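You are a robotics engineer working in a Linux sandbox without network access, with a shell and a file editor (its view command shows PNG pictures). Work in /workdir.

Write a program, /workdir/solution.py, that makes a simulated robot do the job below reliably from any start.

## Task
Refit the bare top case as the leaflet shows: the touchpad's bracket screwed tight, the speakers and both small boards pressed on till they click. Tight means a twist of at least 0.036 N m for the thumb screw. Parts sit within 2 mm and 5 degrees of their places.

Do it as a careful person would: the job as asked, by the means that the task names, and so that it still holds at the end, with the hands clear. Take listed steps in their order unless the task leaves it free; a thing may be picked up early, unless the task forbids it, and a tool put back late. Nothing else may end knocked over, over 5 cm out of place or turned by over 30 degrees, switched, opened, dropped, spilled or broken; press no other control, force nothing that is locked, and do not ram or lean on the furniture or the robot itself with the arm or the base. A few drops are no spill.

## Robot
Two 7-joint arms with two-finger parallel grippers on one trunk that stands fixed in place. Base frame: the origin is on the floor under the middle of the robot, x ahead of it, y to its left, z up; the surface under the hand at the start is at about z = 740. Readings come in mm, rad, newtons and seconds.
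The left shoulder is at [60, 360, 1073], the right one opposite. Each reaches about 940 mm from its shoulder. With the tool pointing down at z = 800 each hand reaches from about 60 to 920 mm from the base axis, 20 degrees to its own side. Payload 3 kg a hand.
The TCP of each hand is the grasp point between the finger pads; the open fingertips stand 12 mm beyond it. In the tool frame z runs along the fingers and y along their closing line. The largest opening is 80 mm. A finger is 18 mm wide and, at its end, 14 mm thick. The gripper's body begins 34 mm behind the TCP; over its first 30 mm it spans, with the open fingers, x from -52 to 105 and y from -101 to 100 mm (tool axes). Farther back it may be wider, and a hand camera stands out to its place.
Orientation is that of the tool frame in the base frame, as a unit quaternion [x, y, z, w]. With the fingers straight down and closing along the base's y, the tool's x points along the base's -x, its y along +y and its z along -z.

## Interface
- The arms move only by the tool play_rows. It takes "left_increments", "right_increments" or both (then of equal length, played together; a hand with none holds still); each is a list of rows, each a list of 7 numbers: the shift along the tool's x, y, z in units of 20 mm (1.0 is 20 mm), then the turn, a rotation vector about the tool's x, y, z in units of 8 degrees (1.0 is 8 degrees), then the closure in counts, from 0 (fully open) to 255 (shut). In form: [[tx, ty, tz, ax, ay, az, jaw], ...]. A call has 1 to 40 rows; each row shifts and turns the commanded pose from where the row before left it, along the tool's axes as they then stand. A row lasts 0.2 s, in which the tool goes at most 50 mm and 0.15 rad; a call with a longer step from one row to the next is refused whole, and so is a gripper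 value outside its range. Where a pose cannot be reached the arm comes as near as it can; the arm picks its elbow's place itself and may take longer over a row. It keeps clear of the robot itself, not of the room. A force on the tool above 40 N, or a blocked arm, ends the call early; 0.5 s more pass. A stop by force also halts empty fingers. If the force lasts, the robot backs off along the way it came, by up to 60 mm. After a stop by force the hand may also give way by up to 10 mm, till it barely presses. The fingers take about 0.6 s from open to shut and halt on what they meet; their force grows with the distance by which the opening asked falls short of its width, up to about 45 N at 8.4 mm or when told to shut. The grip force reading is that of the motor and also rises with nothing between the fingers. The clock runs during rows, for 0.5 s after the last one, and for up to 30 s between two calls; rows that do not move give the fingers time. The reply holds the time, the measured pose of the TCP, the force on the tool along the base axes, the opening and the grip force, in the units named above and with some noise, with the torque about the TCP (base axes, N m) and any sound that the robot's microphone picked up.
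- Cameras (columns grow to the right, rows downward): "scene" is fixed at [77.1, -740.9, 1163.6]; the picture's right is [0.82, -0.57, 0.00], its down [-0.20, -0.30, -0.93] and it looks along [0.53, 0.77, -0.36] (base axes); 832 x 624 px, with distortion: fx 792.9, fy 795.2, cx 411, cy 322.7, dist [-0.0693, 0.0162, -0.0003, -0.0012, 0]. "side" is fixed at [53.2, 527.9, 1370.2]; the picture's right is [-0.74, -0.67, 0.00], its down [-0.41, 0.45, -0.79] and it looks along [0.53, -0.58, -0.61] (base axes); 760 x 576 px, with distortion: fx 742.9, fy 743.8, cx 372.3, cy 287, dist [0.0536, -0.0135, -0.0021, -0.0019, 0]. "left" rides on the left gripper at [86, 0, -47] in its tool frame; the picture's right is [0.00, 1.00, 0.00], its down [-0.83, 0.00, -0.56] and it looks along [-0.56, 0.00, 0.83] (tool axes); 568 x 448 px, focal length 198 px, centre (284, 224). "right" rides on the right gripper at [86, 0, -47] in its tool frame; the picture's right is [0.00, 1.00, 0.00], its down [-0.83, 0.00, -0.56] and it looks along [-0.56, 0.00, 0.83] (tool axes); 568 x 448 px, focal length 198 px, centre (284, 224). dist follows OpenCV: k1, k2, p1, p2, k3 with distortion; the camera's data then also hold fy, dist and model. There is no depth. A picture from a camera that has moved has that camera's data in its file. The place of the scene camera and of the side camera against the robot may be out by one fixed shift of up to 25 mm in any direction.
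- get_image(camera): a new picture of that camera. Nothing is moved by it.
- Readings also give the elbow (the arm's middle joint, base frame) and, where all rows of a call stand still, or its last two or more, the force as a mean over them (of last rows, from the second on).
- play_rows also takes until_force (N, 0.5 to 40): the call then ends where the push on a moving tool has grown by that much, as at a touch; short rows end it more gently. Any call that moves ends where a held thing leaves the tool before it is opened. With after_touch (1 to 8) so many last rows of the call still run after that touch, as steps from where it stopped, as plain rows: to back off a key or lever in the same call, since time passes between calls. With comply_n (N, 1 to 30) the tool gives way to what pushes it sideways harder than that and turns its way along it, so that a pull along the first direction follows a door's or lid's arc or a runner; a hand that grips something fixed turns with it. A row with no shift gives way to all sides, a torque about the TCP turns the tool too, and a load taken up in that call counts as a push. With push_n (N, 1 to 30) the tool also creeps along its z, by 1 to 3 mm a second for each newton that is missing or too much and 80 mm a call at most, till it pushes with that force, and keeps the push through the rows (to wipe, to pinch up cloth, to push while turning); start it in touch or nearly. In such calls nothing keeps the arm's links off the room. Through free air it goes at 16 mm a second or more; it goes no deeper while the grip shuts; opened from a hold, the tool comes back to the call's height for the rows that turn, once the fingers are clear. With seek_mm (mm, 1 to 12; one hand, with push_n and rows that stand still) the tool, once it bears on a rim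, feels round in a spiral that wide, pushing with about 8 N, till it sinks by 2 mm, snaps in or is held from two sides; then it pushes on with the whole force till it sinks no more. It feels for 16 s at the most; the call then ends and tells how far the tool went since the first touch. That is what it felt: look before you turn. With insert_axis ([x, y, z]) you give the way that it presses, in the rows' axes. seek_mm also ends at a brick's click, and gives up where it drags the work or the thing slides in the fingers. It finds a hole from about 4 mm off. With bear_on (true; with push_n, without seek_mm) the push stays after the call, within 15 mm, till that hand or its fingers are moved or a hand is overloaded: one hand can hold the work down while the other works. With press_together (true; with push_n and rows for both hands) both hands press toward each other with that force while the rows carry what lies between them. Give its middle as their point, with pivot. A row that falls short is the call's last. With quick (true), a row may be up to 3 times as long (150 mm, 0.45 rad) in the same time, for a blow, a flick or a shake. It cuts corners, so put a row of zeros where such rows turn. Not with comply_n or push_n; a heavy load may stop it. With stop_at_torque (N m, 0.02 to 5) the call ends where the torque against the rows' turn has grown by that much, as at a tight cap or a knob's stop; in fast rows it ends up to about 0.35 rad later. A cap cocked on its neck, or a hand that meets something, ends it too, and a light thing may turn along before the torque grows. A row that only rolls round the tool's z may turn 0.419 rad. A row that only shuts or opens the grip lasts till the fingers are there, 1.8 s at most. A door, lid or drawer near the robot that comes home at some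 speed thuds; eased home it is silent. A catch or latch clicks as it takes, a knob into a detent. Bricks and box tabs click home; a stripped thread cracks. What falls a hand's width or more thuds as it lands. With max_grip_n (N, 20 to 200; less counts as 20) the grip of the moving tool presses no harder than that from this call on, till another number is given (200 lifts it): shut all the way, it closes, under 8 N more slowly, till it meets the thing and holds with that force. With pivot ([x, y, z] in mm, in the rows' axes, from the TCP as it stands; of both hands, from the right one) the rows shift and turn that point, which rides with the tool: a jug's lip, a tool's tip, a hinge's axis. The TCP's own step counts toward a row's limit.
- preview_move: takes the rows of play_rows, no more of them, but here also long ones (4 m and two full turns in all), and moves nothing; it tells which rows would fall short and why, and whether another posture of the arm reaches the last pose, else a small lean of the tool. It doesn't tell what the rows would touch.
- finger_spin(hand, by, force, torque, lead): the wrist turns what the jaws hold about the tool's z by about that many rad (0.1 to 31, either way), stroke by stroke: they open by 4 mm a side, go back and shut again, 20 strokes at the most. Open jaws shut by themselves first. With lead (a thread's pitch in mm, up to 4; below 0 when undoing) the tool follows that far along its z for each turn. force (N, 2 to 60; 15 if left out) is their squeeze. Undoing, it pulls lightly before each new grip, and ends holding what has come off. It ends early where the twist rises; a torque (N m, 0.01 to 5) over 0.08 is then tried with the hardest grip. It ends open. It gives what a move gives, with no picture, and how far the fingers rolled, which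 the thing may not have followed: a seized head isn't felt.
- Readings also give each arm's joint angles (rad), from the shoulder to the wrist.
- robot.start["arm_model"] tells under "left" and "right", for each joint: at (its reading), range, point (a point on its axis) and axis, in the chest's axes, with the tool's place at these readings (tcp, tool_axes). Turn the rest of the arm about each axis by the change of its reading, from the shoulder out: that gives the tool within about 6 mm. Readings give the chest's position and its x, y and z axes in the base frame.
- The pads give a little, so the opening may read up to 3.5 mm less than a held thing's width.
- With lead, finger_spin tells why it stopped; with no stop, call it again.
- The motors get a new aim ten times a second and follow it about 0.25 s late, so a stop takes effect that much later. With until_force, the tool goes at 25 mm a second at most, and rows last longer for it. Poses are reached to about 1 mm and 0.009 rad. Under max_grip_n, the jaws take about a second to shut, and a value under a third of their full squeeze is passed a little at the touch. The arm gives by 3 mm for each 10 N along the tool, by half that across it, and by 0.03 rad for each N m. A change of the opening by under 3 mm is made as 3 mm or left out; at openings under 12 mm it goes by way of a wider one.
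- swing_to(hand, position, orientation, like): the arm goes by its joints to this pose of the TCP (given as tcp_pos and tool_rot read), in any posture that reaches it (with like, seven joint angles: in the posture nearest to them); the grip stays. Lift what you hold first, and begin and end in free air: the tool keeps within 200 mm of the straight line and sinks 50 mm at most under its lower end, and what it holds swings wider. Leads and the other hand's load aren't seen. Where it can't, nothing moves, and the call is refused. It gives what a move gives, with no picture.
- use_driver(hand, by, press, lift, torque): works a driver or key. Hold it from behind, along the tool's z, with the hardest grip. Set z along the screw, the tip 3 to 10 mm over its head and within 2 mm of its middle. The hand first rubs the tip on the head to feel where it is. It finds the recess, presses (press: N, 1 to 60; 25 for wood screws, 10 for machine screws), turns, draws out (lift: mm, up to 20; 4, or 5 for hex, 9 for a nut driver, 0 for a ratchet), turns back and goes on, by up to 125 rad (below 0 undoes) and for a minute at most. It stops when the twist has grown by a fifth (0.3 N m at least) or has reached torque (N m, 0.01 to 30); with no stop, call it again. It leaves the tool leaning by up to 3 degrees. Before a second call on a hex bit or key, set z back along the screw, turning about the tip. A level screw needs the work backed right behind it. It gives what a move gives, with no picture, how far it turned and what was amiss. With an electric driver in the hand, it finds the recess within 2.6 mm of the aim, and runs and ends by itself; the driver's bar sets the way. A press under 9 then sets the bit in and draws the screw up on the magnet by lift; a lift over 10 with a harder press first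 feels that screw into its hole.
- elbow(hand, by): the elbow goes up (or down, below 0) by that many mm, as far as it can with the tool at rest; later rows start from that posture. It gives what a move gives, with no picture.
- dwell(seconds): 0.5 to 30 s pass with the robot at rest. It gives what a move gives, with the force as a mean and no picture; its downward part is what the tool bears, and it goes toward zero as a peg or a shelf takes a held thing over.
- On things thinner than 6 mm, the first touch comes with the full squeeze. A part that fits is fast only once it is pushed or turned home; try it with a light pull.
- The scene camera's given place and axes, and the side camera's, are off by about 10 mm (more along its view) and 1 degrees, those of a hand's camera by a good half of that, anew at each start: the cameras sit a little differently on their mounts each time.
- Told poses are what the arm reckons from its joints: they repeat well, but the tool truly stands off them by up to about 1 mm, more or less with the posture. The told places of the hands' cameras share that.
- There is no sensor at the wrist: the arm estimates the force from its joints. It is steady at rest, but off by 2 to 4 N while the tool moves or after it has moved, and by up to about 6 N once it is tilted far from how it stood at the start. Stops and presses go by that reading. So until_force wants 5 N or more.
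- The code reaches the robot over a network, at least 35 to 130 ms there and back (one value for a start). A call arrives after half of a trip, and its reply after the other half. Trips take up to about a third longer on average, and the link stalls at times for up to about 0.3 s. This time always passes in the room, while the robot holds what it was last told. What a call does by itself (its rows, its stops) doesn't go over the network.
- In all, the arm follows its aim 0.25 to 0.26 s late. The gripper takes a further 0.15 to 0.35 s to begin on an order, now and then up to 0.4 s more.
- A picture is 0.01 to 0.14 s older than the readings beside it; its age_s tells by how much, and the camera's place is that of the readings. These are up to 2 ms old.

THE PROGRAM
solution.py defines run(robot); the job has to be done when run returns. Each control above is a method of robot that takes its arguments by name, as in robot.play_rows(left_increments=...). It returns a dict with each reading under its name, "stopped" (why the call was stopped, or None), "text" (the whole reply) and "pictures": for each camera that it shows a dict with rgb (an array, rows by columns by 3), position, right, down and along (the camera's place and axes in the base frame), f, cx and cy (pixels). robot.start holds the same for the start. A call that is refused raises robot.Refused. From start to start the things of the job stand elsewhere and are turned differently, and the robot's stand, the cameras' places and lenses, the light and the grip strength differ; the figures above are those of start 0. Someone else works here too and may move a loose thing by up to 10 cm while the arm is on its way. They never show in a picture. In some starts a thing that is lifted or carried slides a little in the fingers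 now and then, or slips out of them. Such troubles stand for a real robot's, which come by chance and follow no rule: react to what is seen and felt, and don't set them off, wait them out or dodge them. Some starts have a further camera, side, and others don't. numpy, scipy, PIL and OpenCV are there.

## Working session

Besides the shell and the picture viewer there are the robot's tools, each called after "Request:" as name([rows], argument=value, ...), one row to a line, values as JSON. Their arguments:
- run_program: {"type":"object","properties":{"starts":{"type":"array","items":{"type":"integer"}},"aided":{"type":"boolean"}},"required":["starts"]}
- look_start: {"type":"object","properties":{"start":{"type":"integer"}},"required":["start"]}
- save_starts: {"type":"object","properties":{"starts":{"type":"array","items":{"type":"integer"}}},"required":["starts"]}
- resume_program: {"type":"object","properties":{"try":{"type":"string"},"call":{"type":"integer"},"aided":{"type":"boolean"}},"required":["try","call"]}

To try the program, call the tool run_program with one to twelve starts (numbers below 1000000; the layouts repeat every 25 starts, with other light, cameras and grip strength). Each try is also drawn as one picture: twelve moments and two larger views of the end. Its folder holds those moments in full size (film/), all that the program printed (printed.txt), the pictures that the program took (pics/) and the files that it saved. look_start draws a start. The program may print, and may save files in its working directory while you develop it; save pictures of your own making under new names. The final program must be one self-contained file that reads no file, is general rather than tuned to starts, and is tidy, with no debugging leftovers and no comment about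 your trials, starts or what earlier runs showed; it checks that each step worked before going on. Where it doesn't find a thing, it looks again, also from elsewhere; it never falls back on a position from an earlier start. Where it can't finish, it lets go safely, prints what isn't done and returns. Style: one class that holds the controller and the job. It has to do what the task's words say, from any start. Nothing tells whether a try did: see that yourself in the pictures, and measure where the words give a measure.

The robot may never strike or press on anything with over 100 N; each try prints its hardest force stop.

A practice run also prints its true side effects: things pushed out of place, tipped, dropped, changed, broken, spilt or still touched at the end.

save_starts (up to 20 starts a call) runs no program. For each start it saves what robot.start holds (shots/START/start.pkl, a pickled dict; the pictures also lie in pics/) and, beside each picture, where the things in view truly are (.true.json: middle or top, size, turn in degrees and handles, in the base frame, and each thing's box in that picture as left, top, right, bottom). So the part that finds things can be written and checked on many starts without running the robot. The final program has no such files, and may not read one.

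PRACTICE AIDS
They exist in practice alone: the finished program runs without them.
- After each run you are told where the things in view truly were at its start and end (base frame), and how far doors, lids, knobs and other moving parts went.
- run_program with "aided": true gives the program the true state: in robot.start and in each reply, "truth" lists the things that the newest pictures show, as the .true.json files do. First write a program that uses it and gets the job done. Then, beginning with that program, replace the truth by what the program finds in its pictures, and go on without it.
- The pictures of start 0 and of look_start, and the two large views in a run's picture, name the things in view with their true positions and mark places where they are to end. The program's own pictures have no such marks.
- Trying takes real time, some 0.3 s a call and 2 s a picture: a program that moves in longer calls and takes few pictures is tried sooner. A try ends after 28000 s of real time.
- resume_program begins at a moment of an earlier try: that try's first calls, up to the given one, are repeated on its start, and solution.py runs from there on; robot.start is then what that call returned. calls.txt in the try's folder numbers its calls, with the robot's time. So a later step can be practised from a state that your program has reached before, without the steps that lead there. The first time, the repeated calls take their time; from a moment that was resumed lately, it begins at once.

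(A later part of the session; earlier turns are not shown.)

```bash
cd /workdir; cat src/f_class.py
```

```text
# ---------------------------------------------------------------- the controller and the job

WIDE, HOVER = 80, 25
GENTLE, FIRM = 20, 200
ATTEMPTS = 14
QUICK_STROKES = 18
WORKPLACE, CARRYING_ZONE = (-250, 220, -432, 432), (-196, 130, -350, 350)
# Places of the left hand (x, y, z, yaw, lean) for looking at the case from far to near, and round the job board's rim.
LOOKOUTS = [(-40, 290, 150, 0, 15), (25, 250, 125, -70, 0), (-60, 20, 130, 0, 15), (-50, 0, 75, 0, 0), (-50, 0, 75, -120, 0)]
OUTPOSTS = [(-10, 180, 85, 0, 0), (110, 170, 85, 0, 10), (110, 360, 90, 0, 10), (-30, 380, 90, 10, 10),
            (-170, 350, 90, 0, 0), (-170, 120, 90, 0, 0)]


class Refit:
    """Drives both arms through the leaflet's steps. A mishap raises RuntimeError, and the step begins anew."""

    def __init__(self, robot):
        self.robot, self.reading = robot, robot.start
        self.shoulder = {hand: np.add(robot.start["chest position"], robot.start["arm_model"][hand]["point"][0])
                         for hand in SIDE}
        self.aim = {hand: self.told(hand) for hand in SIDE}
        self.opening = dict.fromkeys(SIDE, WIDE)
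        self.mount, self.case_seen_by = {}, {}
        self.case = self.leaflet = self.held = None
        self.things, self.blanks, self.failures = [], [], []
        self.surveys, self.lost = 0, False

    # ------------------------------------------------------------ the job

    def run(self):
        before, after = ([(name, partial(self.install, kind, level(*seat))) for name, kind, seat in parts]
                         for parts in (STEPS_BEFORE_SCREWS, STEPS_AFTER_SCREWS))
        screws = [(f"thumb screw {number}", partial(self.fasten, level(*hole, SCREW_STARTED)))
                  for number, hole in enumerate(HOLES, 1)]
        steps = [("finding the case", self.get_ready)] + before + screws + after
        while steps and self.persist(*steps[0]):
            steps.pop(0)
        self.persist("clearing the hands", self.retire)
        print("Not done: " + ", ".join(name for name, _ in steps) if steps else "The top case is refitted.")

    def persist(self, name, step):
        """Try a step until it says that it is done; if that takes long, look the board over anew."""
        for attempt in range(ATTEMPTS):
            self.lost |= attempt % 5 == 4
            try:
                self.let_go()
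                for hand in SIDE:
                    self.unwind(hand)
                if step():
                    return True
            except (RuntimeError, self.robot.Refused) as mishap:
                print(f"{name}: {mishap}")
        return False

    def fail(self, tool, mishap):
        """Give a step up, and shun from now on the pose of the tool at which it went wrong."""
        self.failures.append(tool)
        raise RuntimeError(mishap)

    def get_ready(self):
        self.find_case()
        self.survey()
        return True

    def retire(self):
        for hand in SIDE if self.case is not None else ():
            self.cross(hand, self.parking(hand))
        return True

    def install(self, kind, seat):
        """Put a part on its seat, and press it on if it is one that clicks. Of two alike, take the one on the seat's side."""
        part = max(self.at_hand(kind), key=lambda each: each.pose[1, 3] * seat[1, 3])
        grips, targets = part_grips(kind), [(self.case @ seat, 0)]
        self.make_room(part, seat)
        plan = self.plan(part, grips, targets)
        self.examine(part, plan and plan.hand)
        seated = self.sits(part, seat)
        if not part.attached and (kind.clicks or not seated):
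            plan = self.plan(part, grips, targets)
            if not plan:
                self.set_aside(part)
                return False
            self.take(part, plan, FIRM)
            if not seated:
                self.lift(plan.hand)
                self.lower_onto(seat)
            if kind.clicks:
                self.press_on(seat)
            self.release()
            self.examine(part, plan.hand)
        part.done = self.sits(part, seat)
        if not part.done:
            raise RuntimeError("it does not sit in its place")
        return True

    def lower_onto(self, seat):
        hand, kind = self.held.hand, self.held.kind
        travel = 3.5 if kind.clicks else 1.8
        self.line_up(seat)
        self.feel(hand, (0, 0, -kind.depth - 6))
        if self.height_over(seat) > travel:
            self.push(hand, 10)
        if self.height_over(seat) > travel:
            self.push(hand, 10, seek_mm=2.5)
        if self.height_over(seat) > travel and not self.held.attached:
            raise RuntimeError("it does not go down onto its seat")

    def press_on(self, seat):
        """Press the held part harder and harder until it clicks."""
        part = self.held
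        for force in (16, 26, 35):
            if not part.attached:
                self.feel(part.hand, (0, 0, -16), force, speed=1.2)
        part.attached = part.attached or self.height_over(seat) < 0.8
        if not part.attached:
            self.release()
            raise RuntimeError("it does not click")

    def sits(self, part, seat):
        """Whether a part that has just been examined lies on a seat."""
        if apart(part.pose, self.case @ seat) < 10:
            self.refit_case(part.hand, part.views)
        error, slack = inverse(self.case @ seat) @ part.pose, 2 if part.attached else 1
        turned = wrapped(heading(error), 180 if part.kind.symmetric else 360)
        return max(apart(error, np.eye(4)) / 1.8, abs(error[2, 3]) / 1.7, abs(turned) / 3.5, tilt(error) / 4.5) < slack

    def fasten(self, hole):
        """Start the nearest loose screw in a hole and turn it tight."""
        screw = min(self.at_hand(THUMB_SCREW), key=lambda each: apart(each.pose, self.case @ hole))
        if not screw.attached:
            self.make_room(screw, hole)
            self.examine(screw)
            plan = posture(screw.pose) == UPRIGHT and self.plan(screw, driving_grips(), [(self.case @ hole, 0)])
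            if not plan:
                self.set_aside(screw)
                return False
            self.pick(screw, plan)
            self.line_up(hole)
            if not self.feel(plan.hand, (0, 0, -11), speed=1.5) or not -2.5 < self.height_over(hole) < 1.7:
                raise RuntimeError("it does not go into its hole")
            self.run_down()
        tight = self.tighten(screw)
        height = self.head_height(screw.hand, hole)
        screw.attached = tight if height is None else height < SCREW_STARTED - 1.3
        screw.done = tight and screw.attached
        if not screw.done:
            raise RuntimeError("it is not tight yet" if screw.attached else "its thread has not taken")
        screw.pose = raised(self.case @ hole, SCREW_TIGHT - SCREW_STARTED)
        return True

    def run_down(self):
        """Turn the held screw most of its way in, by quarter turns that keep the fingers off the pins."""
        screw, hand = self.held, self.held.hand
        too_low = max(0, 9.7 - screw.grip.tool[2, 3])
        axis = raised(self.aim[hand], too_low)
        screw.pose, screw.axis = self.told(hand) @ inverse(screw.grip.tool), inverse(self.case) @ axis
        self.held, screw.attached = None, True
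        self.play(hand, [(axis @ level(0, 0, too_low, angle), 0) for angle in (22.5, 45)])
        for stroke in range(QUICK_STROKES):
            depth = max(too_low, stroke / 8)
            back = [(axis @ level(0, 0, depth, angle), 14.5) for angle in np.linspace(45, -45, 5)]
            forth = [(axis @ level(0, 0, depth + step / 32, 22.5 * step - 45), 0) for step in range(5)]
            if self.play(hand, back + forth) or not self.holds(hand, screw.grip):
                break

    def tighten(self, screw):
        """Turn a started screw on until it takes the twist; tells whether it did."""
        hand, start = screw.hand, self.case_seen_by[screw.hand] @ screw.axis @ level(0, 0, 2.4, -43)
        if np.linalg.norm(self.aim[hand][:3, 3] - start[:3, 3]) > 5:
            self.opening[hand] = 15
            self.travel(hand, raised(start, HOVER))
        self.jaws(hand, 15)
        for _ in range(16):
            self.move(hand, start, speed=8)
            self.note(self.robot.finger_spin(hand=hand, by=1.5, force=15, torque=0.055, lead=0.5))
            self.aim[hand], self.opening[hand] = self.told(hand), max(15, self.width(hand))
            tight = "rose to the torque" in self.reading["text"]
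            if tight or "hold nothing" in self.reading["text"]:
                break
        self.withdraw(hand)
        return tight

    # ------------------------------------------------------------ making room

    def make_room(self, newcomer, seat):
        """Set aside what lies on a seat or where the fingers will be."""
        room = Record(pose=self.case @ seat, form=newcomer.form)
        for thing in self.loose():
            for _ in range(4):
                footprint = moved(thing.pose, underside(thing.form)) * (1, 1, 0) + (0, 0, room.pose[2, 3])
                if thing is not newcomer and clearance([room], footprint) < 23:
                    self.examine(thing)
                    self.set_aside(thing)

    def set_aside(self, thing):
        """Bring a thing to the free strip that both hands reach; on the way it is set upright if it can be."""
        if thing.form is not SCREW:
            ways = moving_ways(thing.kind, roll(thing.pose))
        else:
            angle = posture(thing.pose)
            ways = [(head_grips(angle), angle)]
            if angle == LEANING:
                ways.insert(0, (head_grips(angle, squarely=True), UPRIGHT))
            elif angle != UPRIGHT and (plan := self.plan(thing, shank_grips(angle))):
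                self.pick(thing, plan)
                self.hand_over()
                return self.put_down()
        for grips, angle in ways:
            if plan := self.plan(thing, grips, self.free_places(thing, angle)):
                self.pick(thing, plan)
                return self.set_down(plan.target)
        self.sweep(thing)

    def hand_over(self):
        """Pass a screw that is held by its shank to the other hand, which takes it by its head."""
        screw, giver = self.held, self.held.hand
        taker, grasp = OTHER[giver], driving_grips()[0]
        for angle, height in ((60, 40), (60, 60), (LYING, 105)):
            x, _, z = moved(self.case, (-150, 0, height))
            place = level(x, 0, z, 90 * SIDE[taker]) @ tipped(angle)
            points = moved(place, np.vstack([moved(each.tool, hand_points(0, 24)) for each in (screw.grip, grasp)]))
            if clearance(self.obstacles(), points) > 25:
                break
        self.travel(giver, place @ screw.grip.tool)
        meeting = self.told(giver) @ inverse(screw.grip.tool) @ grasp.tool
        self.opening[taker] = 24
        self.cross(taker, meeting @ level(0, 0, -60))
        self.settle(taker, meeting @ level(0, 0, -10))
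        self.feel(taker, 10 * meeting[:3, 2])
        self.jaws(taker, 0, max_grip_n=GENTLE)
        if self.holds(taker, grasp):
            screw.hand, screw.grip, screw.angle = taker, grasp, UPRIGHT
        empty = OTHER[screw.hand]
        self.jaws(empty, 20)
        self.move(empty, shifted(self.aim[empty], (0, 60 * SIDE[empty], 0)), speed=15)

    def sweep(self, thing):
        """Push a thing that no grip reaches to a more open or a nearer place."""
        obstacles, place, tools, options = self.obstacles(thing), self.resting(thing), pushers(), []
        middle, ground, half = place[:3, 3], surface(self.floors(), place[:2, 3]), thing.kind.width / 2
        for hand, face in product(SIDE, faces(thing.kind, place)):
            starts = face @ tools
            costs = self.effort(hand, starts, (0, 0), obstacles if thing.form is SCREW else self.obstacles())
            for distance in (15, 30, 45):
                shift = distance * face[:3, 0]
                lane = moved(pose(middle, face[:3, :3]), cloud(np.arange(3, distance + half - 5), (-3, 3), [0]))[:, :2]
                before, after = (max(0, self.wrist(hand, pose(at, pointing(0)))[0] - 690) for at in (middle, middle + shift))
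                if surface(obstacles, lane).max() > ground + 1 or after > before:
                    break
                costs = np.maximum(costs, self.effort(hand, shifted(starts, shift), (0, 0), obstacles))
                uneven = np.abs(surface(obstacles, grid(around(shifted(place, shift * 0.8), half + 19), 2)) - ground) > 1
                total = costs + distance / 30 + 20 * uneven.mean() + after / 4 + tools[:, 2, 3] / 3 + np.abs(tools[:, 1, 3]) / 5
                options.append((total.min(), hand, starts[total.argmin()], shift))
        cost, hand, start, shift = min(options, key=lambda option: option[0], default=[np.inf] * 4)
        if cost == np.inf:
            raise RuntimeError("the fingers cannot get at it")
        self.opening[hand] = 0
        self.travel(hand, raised(start, HOVER))
        self.come_down(hand, start)
        self.feel(hand, shift, 10)
        thing.pose = shifted(thing.pose, shift * 0.8)
        self.move(hand, shifted(self.aim[hand], -4 * shift / np.linalg.norm(shift)), speed=4)
        self.withdraw(hand)

    def free_places(self, thing, angle):
        """Poses, each with a cost, at which a thing tipped by an angle can rest on the strip before the case.

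        A screw is best turned so that it would roll along the strip and not off it.
        """
        height = MAT + (SCREW_HEIGHT[angle] if thing.form is SCREW else thing.kind.width / 2 * abs(tipped(angle)[2, 0]))
        places = [level(x, y, height, yaw) @ tipped(angle)
                  for x, y, yaw in product((-175, -150), range(-180, 181, 30), range(-180, 180, 30))]
        points = carried(places, underside(thing.form))
        gaps = clearance(self.obstacles(thing)[1:], moved(self.case, points * (1, 1, 0) + (0, 0, MAT)))
        options = []
        for place, gap, nearest in zip(places, gaps, points[..., 0].min(1)):
            if gap > 8 and nearest > -198:
                turned = 2.5 * abs(place[0, 1]) if thing.form is SCREW else abs(heading(place)) / 30
                options.append((self.case @ place, (40 - gap) / 5 + abs((self.case @ place)[1, 3]) / 100 + turned))
        return sorted(options, key=lambda option: option[1])[:72]

    # ------------------------------------------------------------ finding things

    def find_case(self):
        for place in ((420, 200, 1000), (480, 280, 1040), None):
            fits = [fit(CASE, guess, [view], (20, 20, 10, 1.5, 1.5, 5), (6, 4, 3, 2, 1.5))
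                    for view in map(self.look, SIDE)
                    for guess in search(CASE, (BENCH_HEIGHT - BENCH, 0.5), [view], (350, 950, -400, 400), range(0, 360, 4), 4, 3)]
            found, support = best_of(fits)
            if support > 0.5:
                self.case = level(*found[:2, 3], BENCH_HEIGHT - BENCH, heading(found))
                self.leaflet = Record(pose=self.case @ level(150, 0, BENCH), form=UNSEEN_LEAFLET_ROOM)
< truncated lines 293-543 >
...n up or toward the shoulder until the arm reaches it and the hand is clear of the room."""
        inward = (self.shoulder[hand] - tool[:3, 3]) * (1, 1, 0)
        shifts = np.array([share * inward + (0, 0, up) for share, up in product(np.arange(0, 0.4, 0.02), (0, 30, 60, 100))])
        costs = self.effort(hand, [shifted(tool, shift) for shift in shifts], (WIDE, WIDE), self.obstacles(), 20)
        return shifted(tool, shifts[np.argmin(costs + np.linalg.norm(shifts, axis=1) / 40)])

    def effort(self, hand, tools, jaws, obstacles, margin=6):
        """The cost of each tool pose: its strain, earlier failures, and the room for the jaws between two openings."""
        tools, failed = np.array(tools), 0
        for failure in self.failures:
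            alike = np.abs((tools[:, :3, 1:3] * failure[:3, 1:3]).sum(1))
            failed += (alike > (0.94, 0.98)).all(1) & (np.linalg.norm((tools - failure)[:, :2, 3], axis=1) < 8)
        costs = np.array([self.strain(hand, tool) for tool in tools]) + np.where(failed < 2, 5 * failed, np.inf)
        able = np.isfinite(costs)
        if able.any():
            gaps = clearance(obstacles, carried(tools[able], hand_points(*jaws)))
            costs[able] += np.where(gaps > margin / 6, np.maximum(margin - gaps, 0) / 2, np.inf)
        return costs

    def plan(self, thing, grips, targets=None):
        """The easiest hand and grip that take a thing to one of the targets (poses with costs), or None."""
        best, obstacles, place = None, self.obstacles(thing), self.resting(thing)
        for hand in SIDE:
            tools = [place @ each.spin @ each.tool for each in grips]
            costs = self.effort(hand, tools, (grips[0].width, grips[0].opening), obstacles)
            costs += np.array([each.cost for each in grips]) + (hand != thing.hand)
            for index in np.argsort(costs)[:3000 // len(targets or [None])]:
                if costs[index] < (best.cost if best else np.inf):
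                    target, cost = (None, 0) if targets is None else self.best_target(hand, grips[index], targets, obstacles)
                    if costs[index] + cost < (best.cost if best else np.inf):
                        best = Record(hand=hand, grip=grips[index], target=target, cost=costs[index] + cost)
        return best

    def best_target(self, hand, grasp, targets, obstacles):
        if not targets:
            return None, np.inf
        costs = self.effort(hand, [target @ grasp.tool for target, _ in targets], (grasp.width, grasp.opening), obstacles)
        costs += [cost for _, cost in targets]
        return targets[costs.argmin()][0], costs.min()

    # ------------------------------------------------------------ taking and leaving

    def pick(self, thing, plan):
        self.take(thing, plan, GENTLE)
        self.lift(plan.hand)

    def take(self, thing, plan, force):
        """Close the fingers on a thing where it lies."""
        hand, grasp = plan.hand, Record(**vars(plan.grip))
        if thing.hand != hand:
            thing.hand, thing.views = self.close_views(hand, thing.pose[:3, 3], 2)
        self.opening[hand] = grasp.opening
        self.travel(hand, raised(thing.pose @ grasp.spin @ grasp.tool, HOVER))
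        self.confirm(thing, self.look(hand))
        goal = self.resting(thing) @ grasp.spin @ grasp.tool
        self.come_down(hand, goal @ level(grasp.entry, 0, 0))
        if grasp.entry:
            self.move(hand, self.aim[hand] @ level(-grasp.entry - 0.7, 0, 0), speed=1)
        self.jaws(hand, 0, max_grip_n=force)
        if not self.holds(hand, grasp):
            self.fail(goal, "the fingers have missed it")
        if not grasp.entry:
            grasp.tool = grasp.tool @ nudge(six_of(inverse(goal) @ self.told(hand)) * (1, 0, 1, 0, 1, 0))
        self.held, thing.grip = thing, grasp
        thing.angle = posture(thing.pose) if thing.form is SCREW or tilt(thing.pose) > 70 else UPRIGHT

    def come_down(self, hand, goal):
        """Lower open fingers to a pose, making sure that nothing is in their way."""
        self.settle(hand, raised(goal, 10))
        for gain in (1, 0.5):
            rest = self.told(hand)[2, 3] - goal[2, 3]
            if rest > 0.6:
                self.feel(hand, (0, 0, -gain * rest))
        if self.told(hand)[2, 3] - goal[2, 3] > 1.5:
            self.fail(goal, "the fingers have met something")

    def lift(self, hand):
        """Raise the held thing, unless something holds it fast."""
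        if self.feel(hand, (0, 0, 12), 15, speed=4):
            self.release()
            raise RuntimeError("it is held fast")
        self.move(hand, raised(self.aim[hand], HOVER - 12), speed=12)

    def line_up(self, seat):
        """Bring the held thing just over its seat, by what the camera shows of both."""
        thing, hand = self.held, self.held.hand
        for height, approach in ((HOVER, self.travel), (thing.kind.depth + 3, partial(self.move, speed=8))):
            approach(hand, raised(self.case @ seat @ thing.grip.tool, height))
            view = self.look(hand)
            self.refit_grip(view)
            self.refit_case(hand, [view])
        self.settle(hand, raised(self.case @ seat @ thing.grip.tool, height), np.abs(thing.form.solids[:, 3]).max())

    def height_over(self, seat):
        return (self.told(self.held.hand) @ inverse(self.held.grip.tool))[2, 3] - (self.case @ seat)[2, 3]

    def set_down(self, target):
        hand, goal = self.held.hand, target @ self.held.grip.tool
        self.travel(hand, raised(goal, HOVER))
        self.move(hand, raised(goal, 6), speed=10)
        self.feel(hand, (0, 0, -11), speed=1.5)
        self.release()

    def put_down(self):
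        """Set the held thing on the free strip, or else right below the hand."""
        thing, hand = self.held, self.held.hand
        target, cost = self.best_target(hand, thing.grip, self.free_places(thing, thing.angle), self.obstacles())
        if cost < np.inf:
            return self.set_down(target)
        self.feel(hand, (0, 0, self.case[2, 3] + BENCH - self.told(hand)[2, 3]))
        self.release()

    def release(self):
        """Open the fingers; at a part only a little at first, until they are well above the case's rim."""
        thing, hand, self.held = self.held, self.held.hand, None
        thing.pose = self.told(hand) @ inverse(thing.grip.tool)
        self.jaws(hand, thing.grip.width + 2)
        if thing.form is not SCREW:
            self.move(hand, raised(self.aim[hand], 4), speed=2)
        self.jaws(hand, thing.grip.opening)
        self.withdraw(hand)

    def withdraw(self, hand):
        self.resume(hand)
        self.move(hand, raised(self.aim[hand], HOVER), speed=10)

    def let_go(self):
        """Leave both hands empty and above the work."""
        for hand in SIDE if self.case is not None else ():
            is_low = self.told(hand)[2, 3] < self.case[2, 3] + 32
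            if self.held and self.held.hand == hand and self.held.attached:
                self.release()
            elif self.held and self.held.hand == hand:
                if is_low:
                    self.lift(hand)
                self.put_down()
            elif is_low:
                self.jaws(hand, min(max(self.opening[hand], self.width(hand) + 7), WIDE))
                self.withdraw(hand)

    # ------------------------------------------------------------ moving

    def parking(self, hand):
        return pose((350, 500 * SIDE[hand], 990), pointing(-10 * SIDE[hand]))

    def is_parked(self, hand):
        return apart(self.aim[hand], self.parking(hand)) < 20

    def unwind(self, hand):
        """Park an arm whose elbow has wandered to the side, in a posture like the one that it began with."""
        if self.case is not None and abs(self.reading[f"{hand}_joint angles"][2]) > 1:
            parking = self.parking(hand)
            with suppress(RuntimeError):
                self.cross(hand, parking)
            if self.told(hand)[2, 3] > parking[2, 3] - 110:
                self.note(self.robot.swing_to(hand=hand, position=parking[:3, 3].tolist(),
                                              orientation=Rotation.from_matrix(parking[:3, :3]).as_quat().tolist(),
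                                              like=self.robot.start[f"{hand}_joint angles"]))
                self.aim[hand] = self.told(hand)

    def travel(self, hand, goal):
        """Take a hand to a pose, with the other one out of its way."""
        if not self.is_parked(OTHER[hand]):
            self.cross(OTHER[hand], self.parking(OTHER[hand]))
        self.cross(hand, goal)

    def cross(self, hand, goal):
        """Take a hand to a pose by the lowest way that is clear."""
        start, obstacles = self.aim[hand], self.obstacles()
        points = hand_points(*sorted((self.width(hand), max(self.opening[hand], self.width(hand)))))
        laden = self.held and self.held.hand == hand
        if laden:
            points = np.vstack([points, moved(inverse(self.held.grip.tool), underside(self.held.form))])
        routes = [[start, goal]]
        for back, height in product((0, 90), (50, 70, 100, 150, 200)):
            a, b = (raised(end, max(0, self.case[2, 3] + height - end[2, 3])) for end in (start, goal))
            routes.append([start, a, shifted(a, (-back, 0, 0)), shifted(b, (-back, 0, 0)), b, goal])
        wanted, tried = min(20, clearance(obstacles, carried([start, goal], points)).min() - 1), []
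        for route in routes:
            tools = [tool for a, b in zip(route, route[1:]) for tool in self.path(hand, a, b, 15)]
            tried.append((route, clearance(obstacles, carried(tools, points)).min()))
            if tried[-1][1] >= wanted:
                break
        route, _ = best_of(tried)
        self.move(hand, *[b for a, b in zip(route, route[1:]) if not np.allclose(a, b)], goal, speed=30 if laden else 45)
        self.resume(hand)

    def path(self, hand, start, goal, speed):
        """Poses from one to another, a row apart, that keep the wrist within its range and end gently."""
        ends = []
        for tool in (start, goal):
            yaw = self.yaw(hand, tool)
            ends.append(np.r_[tool[:3, 3], yaw, six_of(pose(rotation=tool[:3, :3] @ DOWN @ turn(0, 0, -yaw)))[3:]])
        change = ends[1] - ends[0]
        rows = max(np.linalg.norm(change[:3]) / speed, np.linalg.norm(change[3:]) / 7.8)
        count = math.ceil(rows - 0.3)
        shares = np.minimum(np.arange(1, count + 2) / (count + 0.3), 1)
        return [pose(at[:3], turn(*at[4:]) @ turn(0, 0, at[3]) @ DOWN) for at in ends[0] + np.outer(shares, change)]

    def move(self, hand, *goals, speed=45, **options):
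        tools = [tool for a, b in zip((self.aim[hand], *goals), goals) for tool in self.path(hand, a, b, speed)]
        if self.play(hand, [(tool, self.opening[hand]) for tool in tools], **options) and not options:
            self.fail(goals[-1], f"the {hand} arm has not arrived")

    def settle(self, hand, goal, lever=0):
        """Go to a pose and correct what the arm falls short; with a lever, also its turn about the vertical."""
        self.move(hand, goal, speed=10)
        for gain in (0.8, 0.4):
            aim, told = self.aim[hand], self.told(hand)
            shift, swing = goal[:3, 3] - told[:3, 3], (lever > 0) * heading(goal @ inverse(told))
            if np.linalg.norm(shift * (1, 1, 0.4)) > 0.4 or lever * math.radians(abs(swing)) > 0.4:
                self.move(hand, pose(aim[:3, 3] + gain * shift, turn(0, 0, gain * swing) @ aim[:3, :3]), speed=10)

    def feel(self, hand, shift, force=6, speed=2.5):
        """Shift a hand until the force on it has grown by so much; tells whether it did."""
        start, direction = self.aim[hand], np.divide(shift, np.linalg.norm(shift))
        self.move(hand, shifted(start, shift), speed=speed, until_force=force)
        if self.reading["stopped"]:
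            self.aim[hand] = shifted(start, direction * (direction @ (self.told(hand) - start)[:3, 3]))
        return bool(self.reading["stopped"])

    def push(self, hand, force, **options):
        self.play(hand, [(self.aim[hand], self.opening[hand])] * 8, push_n=force, insert_axis=list(-self.aim[hand][2, :3]), **options)
        self.aim[hand] = pose(self.told(hand)[:3, 3], self.aim[hand][:3, :3])

    def jaws(self, hand, opening, **options):
        self.play(hand, [(self.aim[hand], opening)] * 3, **options)

    def resume(self, hand):
        """Go on from where a hand is, if that is clearly not where it was sent."""
        aim, told = self.aim[hand], self.told(hand)
        error = six_of(inverse(aim) @ told)
        if np.linalg.norm(error[3:]) > 1.5:
            self.aim[hand] = told
        elif np.linalg.norm(error[:3]) > 1.5:
            self.aim[hand] = pose(told[:3, 3], aim[:3, :3])

    def play(self, hand, steps, **options):
        """Play a row for each pose and opening; tells whether the robot stopped early or fell short."""
        for first in range(0, len(steps), 40):
            rows, start, aim = [], self.aim[hand], self.aim[hand]
            for tool, opening in steps[first:first + 40]:
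                step = six_of(inverse(aim) @ tool) / (20, 20, 20, 8, 8, 8)
                rows.append(step.round(6).tolist() + [round(255 * (1 - opening / WIDE))])
                aim = tool
            self.note(self.robot.play_rows(**{f"{hand}_increments": rows}, **options))
            halted = self.reading["stopped"] or np.abs(six_of(inverse(aim) @ self.told(hand))).max() > 6
            self.aim[hand], self.opening[hand] = self.told(hand) if halted else aim, opening
            self.check_load(hand, start)
            if halted:
                return True
        return False

    def check_load(self, hand, start):
        """Notice a lost load. It will lie a little way back on the move from start, since a stop takes time."""
        thing = self.held
        if thing and not self.holds(thing.hand, thing.grip):
            way = (self.told(hand) - start)[:3, 3] * (hand == thing.hand)
            below = shifted(self.told(thing.hand), -way * 40 / max(np.linalg.norm(way), 40)) @ inverse(thing.grip.tool)
            self.held, thing.pose = None, level(*below[:2, 3], self.case[2, 3], heading(below))
            raise RuntimeError("it has slipped out of the fingers")

    def note(self, reading):
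        self.reading = reading
        if self.held and self.held.kind.clicks and "snap" in reading["text"]:
            self.held.attached = True

    def holds(self, hand, grasp):
        return max(0.75 * grasp.width - 1, grasp.width - 4.5) < self.width(hand) < grasp.width + 2.5

    def width(self, hand):
        return self.reading[f"{hand}_grip_width"]

    def told(self, hand):
        return pose(self.reading[f"{hand}_tcp_pos"], Rotation.from_quat(self.reading[f"{hand}_tool_rot"]).as_matrix())


def run(robot):
    Refit(robot).run()
```

```bash
cd /workdir; sed -n 285,548p src/f_class.py
```

```text
        for place in ((420, 200, 1000), (480, 280, 1040), None):
            fits = [fit(CASE, guess, [view], (20, 20, 10, 1.5, 1.5, 5), (6, 4, 3, 2, 1.5))
                    for view in map(self.look, SIDE)
                    for guess in search(CASE, (BENCH_HEIGHT - BENCH, 0.5), [view], (350, 950, -400, 400), range(0, 360, 4), 4, 3)]
            found, support = best_of(fits)
            if support > 0.5:
                self.case = level(*found[:2, 3], BENCH_HEIGHT - BENCH, heading(found))
                self.leaflet = Record(pose=self.case @ level(150, 0, BENCH), form=UNSEEN_LEAFLET_ROOM)
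                return
            for hand in SIDE if place else ():
                self.move(hand, pose(np.multiply(place, (1, SIDE[hand], 1)), pointing(0)))
        raise RuntimeError("the case is not in sight")

    def survey(self):
        """Look the job board over with both hands, each time from other places, and note what lies where."""
        ahead, inward, lower, swing = [(0, 0, 0, 0), (40, -40, 20, -30), (-40, 60, 20, 30)][self.surveys % 3]
        self.surveys += 1
        views = []
        for hand, side in SIDE.items():
            own, self.opening[hand] = [], WIDE
            for x, y, z, yaw, lean in LOOKOUTS + OUTPOSTS:
                place = pose((x + ahead, side * (y - inward * (y > 100)), max(z - lower, 65)), pointing(side * (yaw + swing), lean))
                self.travel(hand, self.within_reach(hand, self.case @ place))
                own.append(self.look(hand))
            if hand not in self.mount:
                mount, case, support = calibrate(own[:len(LOOKOUTS)], self.case)
                if support < 0.6:
                    raise RuntimeError(f"the {hand} camera does not show the case clearly")
                self.mount[hand], self.case = mount, case
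            views += [mounted(view, self.mount[hand]) for view in own]
            self.refit_case(hand, nearest_views(own, self.case[:3, 3]))
        self.things = [thing for thing in self.things if thing.done or thing.attached or thing.form is SCREW]
        self.find_leaflet(views)
        area = np.repeat(self.case[:2, 3], 2) + WORKPLACE
        for kind in (BRACKET, TOUCHPAD, SPEAKER, SPEAKER, PORT_BOARD, BAR, POWER_BOARD):
            if self.count(kind) < 1 + (kind is SPEAKER):
                found, support = find_part(kind, views, area, self.case[2, 3], partial(self.doubt, kind, self.things))
                if support > 0.5:
                    self.add(kind, found)
        if self.count(THUMB_SCREW) < len(HOLES):
            self.find_screws(self.screw_spots(views, area, 10))
        self.lost = False

    def find_leaflet(self, views):
        area = np.repeat(self.case[:2, 3], 2) + (155, 280, -200, 200)
        fits = [fit(LEAFLET, guess, views, (9, 9, 1, 0.1, 0.1, 3), (8, 6, 4, 2, 1.5))
                for guess in search(LEAFLET, (self.case[2, 3] + BENCH, 0), views, area, range(-20, 21), 3, 8)]
        found, support = best_of(each for each in fits if each[0][0, 3] > area[0])
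        if support > 0.5:
            self.leaflet = Record(pose=found, form=LEAFLET_ROOM)

    def screw_spots(self, views, area, count, searched=None):
        """Places in an area that may hold a screw and are not taken by a known thing, the likeliest first."""
        points = grid(area, 1.5)
        points = np.dstack([points, surface(self.floors(), points) + 6])
        darkness = dark_spots(views, points)
        for blank in self.blanks:
            darkness[np.linalg.norm(points[..., :2] - blank[:2, 3], axis=2) < 9] *= 0.6
        known = [thing for thing in self.obstacles(searched)[1:] if not any(thing is floor for floor in self.floors())]
        spots = [(points[i, j], darkness[i, j]) for i, j in peaks(darkness, 5, 80)
                 if clearance(known, points[None, i, j] - (0, 0, 5)) > 1.2][:2 * count]
        rated = [(spot, dark + fit_screw(nearest_views(views, spot), spot, self.floors())[1]) for spot, dark in spots]
        return [spot for spot, _ in sorted(rated, key=lambda item: -item[1])[:count]]

    def find_screws(self, spots):
        """Look closely at likely spots until all screws are known."""
        for spot in map(pose, spots):
            if self.count(THUMB_SCREW) < len(HOLES) and all(apart(spot, thing.pose) > 9 for thing in self.things):
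                try:
                    self.examine(self.add(THUMB_SCREW, spot))
                except RuntimeError:
                    self.blanks.append(spot)

    def add(self, kind, place):
        self.things.append(Record(kind=kind, form=kind.form, pose=place, hand=None, views=[], done=False, attached=False))
        return self.things[-1]

    def others(self, thing):
        return [other for other in self.things if other is not thing]

    def count(self, kind):
        return sum(thing.kind is kind for thing in self.things)

    def loose(self, kind=None):
        return [thing for thing in self.things if not thing.done and (kind is None or thing.kind is kind)]

    def at_hand(self, kind):
        """The loose things of a kind. If none is known, or anything has been lost, the board is looked over first."""
        if self.lost or not self.loose(kind):
            self.survey()
        if not self.loose(kind):
            raise RuntimeError("it is not in sight")
        return self.loose(kind)

    def examine(self, thing, hand=None):
        """Measure a thing from close by. Follow it if it has been moved, and forget it if it cannot be made out."""
        try:
            for _ in range(5):
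                expected = thing.pose
                thing.hand, thing.views = self.close_views(hand, expected[:3, 3], 3 if thing.form is SCREW else 2)
                thing.pose, hand = self.recognise(thing), None
                if thing.pose is None:
                    break
                if apart(thing.pose, expected) < 20:
                    return
            raise RuntimeError("it is not where it was seen")
        except RuntimeError:
            self.things, self.lost = self.others(thing), True
            raise

    def recognise(self, thing):
        """The pose of a thing in its views, at or near where it was; None if they do not show it."""
        others, area = self.others(thing), around(thing.pose, 130)
        if thing.form is SCREW:
            found, score = fit_screw(thing.views, thing.pose[:3, 3], self.floors())
            if score < 0.62:
                fits = [fit_screw(thing.views, spot, self.floors()) for spot in self.screw_spots(thing.views, area, 3, thing)]
                fits = [(place, merit - 0.13 * (apart(place, thing.pose) > 20)) for place, merit in fits]
                found, score = best_of([(found, score)] + fits)
            return found if score > 0.52 and all(apart(found, other.pose) > 7 for other in others) else None
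        found, support = fit_part(thing.kind, thing.pose, thing.views, others)
        if support < 0.7:
            doubt = partial(self.doubt, thing.kind, others)
            found, support = best_of([(found, support), find_part(thing.kind, thing.views, area, self.case[2, 3], doubt)])
        return found if support > 0.55 else None

    def doubt(self, kind, others, place):
        """What speaks against a part at a pose, from 0 to 1.

        It may be a picture on the leaflet, or a known part, as those that click look alike. A part does not
        sink into the ground, and it falls over only where parts are carried.
        """
        x, y, _ = moved(inverse(self.case), place[:3, 3])
        front, back, _, side = WORKPLACE if tilt(place) < 25 else CARRYING_ZONE
        if (not front < x < back or abs(y) > side or clearance([self.leaflet], place[None, :3, 3]) < 0
                or any(kind.clicks and other.kind.clicks and apart(place, other.pose) < 16 for other in others)):
            return 1
        points = moved(place, underside(kind.form))
        depth = np.percentile(surface(self.floors()[:1], points[:, :2]) - points[:, 2], 85)
        return np.clip((depth - 2) / 25, 0, 0.3)

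    def close_views(self, hand, point, count):
        """The hand that has looked at a point from several sides, and its views."""
        tools = [pose(point + (0, 0, height) - back * pointing(yaw)[:, 0], pointing(yaw))
                 for yaw, back, height in product(range(0, 360, 20), (45, 0, -45, -90, -130), (40, 65, 100))]
        rays = np.array([(tool @ CAMERA)[:3, 3] - point for tool in tools])
        distances = np.linalg.norm(rays, axis=1)
        costs = {each: self.effort(each, tools, (WIDE, WIDE), self.obstacles(), 20) + distances / 20 for each in SIDE}
        hand = hand or min(SIDE, key=lambda each: costs[each].min() + 0.5 * self.is_parked(each))
        costs, views, self.opening[hand] = costs[hand], [], WIDE
        if costs.min() == np.inf:
            raise RuntimeError("it lies out of reach")
        for _ in range(count):
            swings = np.array([self.yaw(hand, tool) for tool in tools]) - self.yaw(hand, self.aim[hand])
            best = np.argmin(costs + np.abs(swings) / 80)
            self.travel(hand, tools[best])
            views.append(self.look(hand))
            angles = np.degrees(np.arccos(np.clip(rays @ rays[best] / distances / distances[best], -1, 1)))
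            costs = costs + np.maximum(45 - angles, 0) / 5
        return hand, views

    def confirm(self, thing, view):
        """Refine a thing's pose with one more view, and make sure that it still lies there."""
        views, spread, others = thing.views + [view], (2, 2, 2, 0.3, 0.3, 2), self.others(thing)
        if thing.form is SCREW:
            views, spread = list(map(brightened, views)), screw_spread(thing.pose)
        found, _ = fit(thing.form, thing.pose, views, spread, (3, 2, 1.5, 1.5), others)
        if apart(found, thing.pose) > 3 or fit(thing.form, found, views[-1:], [0.2] * 6, (1.5, 1.5), others)[1] < 0.3:
            raise RuntimeError("it has been moved")
        thing.pose = found

    def head_height(self, hand, hole):
        """How high a screw's head stands over the case's floor at a hole; None if none is seen."""
        _, views = self.close_views(hand, (self.case @ hole)[:3, 3], 2)
        self.refit_case(hand, views)
        found, support = best_of(fit(SCREW_HEAD, raised(self.case @ hole, lift), views, (0.5, 0.5, 1, 0.1, 0.1, 0.1), (2, 1.5, 1.5))
                                 for lift in (-3, -2, -1, 0, 1))
        return (inverse(self.case) @ found)[2, 3] if support > 0.4 else None

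    def refit_case(self, hand, views):
        """Measure the case anew in views of one hand, since each arm reckons its place a little differently."""
        measure = partial(fit, CASE, views=views, spread=(1.5, 1.5, 0.6, 0.02, 0.02, 0.3), blockers=self.things)
        found, support = measure(self.case, reaches=(2, 2, 1.5, 1.5))
        if support < 0.72:
            guesses = search(CASE, (self.case[2, 3], 0.5), views, around(self.case, 50), heading(self.case) + np.arange(-4, 5), 2, 2)
            slid = best_of(map(measure, guesses + [self.case]))
            found, support = slid if slid[1] > max(0.7, support + 0.15) else (found, support)
        if support < 0.4:
            raise RuntimeError("the case is not where it was")
        self.case_seen_by[hand] = found
        self.reckon_like(hand)

    def reckon_like(self, hand):
        """Take the case, with what is fitted to it, to lie where a hand has last seen it."""
        case = self.case_seen_by.get(hand, self.case)
        for thing in self.things:
            if thing.done or thing.attached:
                thing.pose = case @ inverse(self.case) @ thing.pose
        self.case = case

    def refit_grip(self, view):
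        """Measure how the held thing sits in the fingers, where it may have slid."""
        thing, tool = self.held, self.told(self.held.hand)
        guess, axes = tool @ inverse(thing.grip.tool), np.abs(thing.grip.tool[:3, :3])
        measure = partial(fit, thing.form, views=[view], spread=np.r_[axes @ (0.3, 0.1, 0.8), 0.2, 0.2, 0.2], reaches=(3, 2, 1.5, 1.5))
        found, support = measure(guess)
        if thing.form is SCREW:
            slid = best_of(measure(raised(guess, lift)) for lift in (-1.5, 1.5))
        else:
            slid = measure(guess, spread=np.r_[axes @ (3, 0.1, 3), axes @ (0.2, 5, 0.2)], reaches=(8, 6, 4, 3, 2, 1.5, 1.5))
        found, support = slid if slid[1] > support + 0.1 else (found, support)
        if support < 0.3 or thing.form is SCREW and not 7.5 < (inverse(found) @ tool)[2, 3] < 12.5:
            raise RuntimeError("it has slid in the fingers")
        thing.pose, thing.grip.tool = found, inverse(found) @ tool

    def look(self, hand):
        self.reckon_like(hand)
        picture = self.robot.get_image(camera=hand)["pictures"][hand]
        return view_of(picture, self.told(hand)[:3, 3], self.width(hand), self.mount.get(hand, np.eye(4)))

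    # ------------------------------------------------------------ planning

    def floors(self):
        """What a screw may rest on."""
        return [Record(pose=self.case, form=GROUND)] + [thing for thing in self.things if thing.done and thing.kind is BRACKET]

    def obstacles(self, but=None):
        """All that a hand may run into, the ground first."""
        fixed = [Record(pose=self.case, form=GROUND), Record(pose=self.case, form=FIXTURES), self.leaflet]
        return fixed + [thing for thing in self.others(but) if thing is not self.held]

    def resting(self, thing):
        """A thing's pose, lifted out of its floor if it was measured a little too low."""
        least = surface(self.floors(), thing.pose[:2, 3]) + (SCREW_HEIGHT[posture(thing.pose)] if thing.form is SCREW else 0)
        return raised(thing.pose, np.clip(least - thing.pose[2, 3], 0, 1.5))

    def easy_yaw(self, hand, tool):
        """The yaw at which the wrist is in the middle of its range."""
        x, y, _ = tool[:3, 3] - self.shoulder[hand]
        return math.degrees(math.atan2(y, x)) - SIDE[hand] * min(45, 90 - tilt(tool[:3, :3] @ DOWN))

    def yaw(self, hand, tool):
        easy = self.easy_yaw(hand, tool)
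        return easy + wrapped(heading(tool[:3, :3] @ DOWN) - easy)

    def wrist(self, hand, tool):
        """How far the wrist is from the shoulder, and how far it is twisted from the middle of its range."""
        x, y, z = moved(inverse(tool), self.shoulder[hand]) + (0, 0, 207)
        return math.hypot(z, math.hypot(x, y) - 88), abs(wrapped(math.degrees(math.atan2(y, x)) + 45 * SIDE[hand]))

    def strain(self, hand, tool):
        """How awkward a pose is for an arm; infinite if it is out of reach."""
        stretch, twist = self.wrist(hand, tool)
        if stretch > 713 or twist > 157 or apart(tool, self.parking(OTHER[hand])) < 330:
            return np.inf
        return twist / 200 + max(0, twist - 110) / 20 + max(0, stretch - 680) / 10 + tilt(tool[:3, :3] @ DOWN) / 8

    def within_reach(self, hand, tool):
        """A pose drawn up or toward the shoulder until the arm reaches it and the hand is clear of the room."""
        inward = (self.shoulder[hand] - tool[:3, 3]) * (1, 1, 0)
        shifts = np.array([share * inward + (0, 0, up) for share, up in product(np.arange(0, 0.4, 0.02), (0, 30, 60, 100))])
        costs = self.effort(hand, [shifted(tool, shift) for shift in shifts], (WIDE, WIDE), self.obstacles(), 20)
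        return shifted(tool, shifts[np.argmin(costs + np.linalg.norm(shifts, axis=1) / 40)])
```

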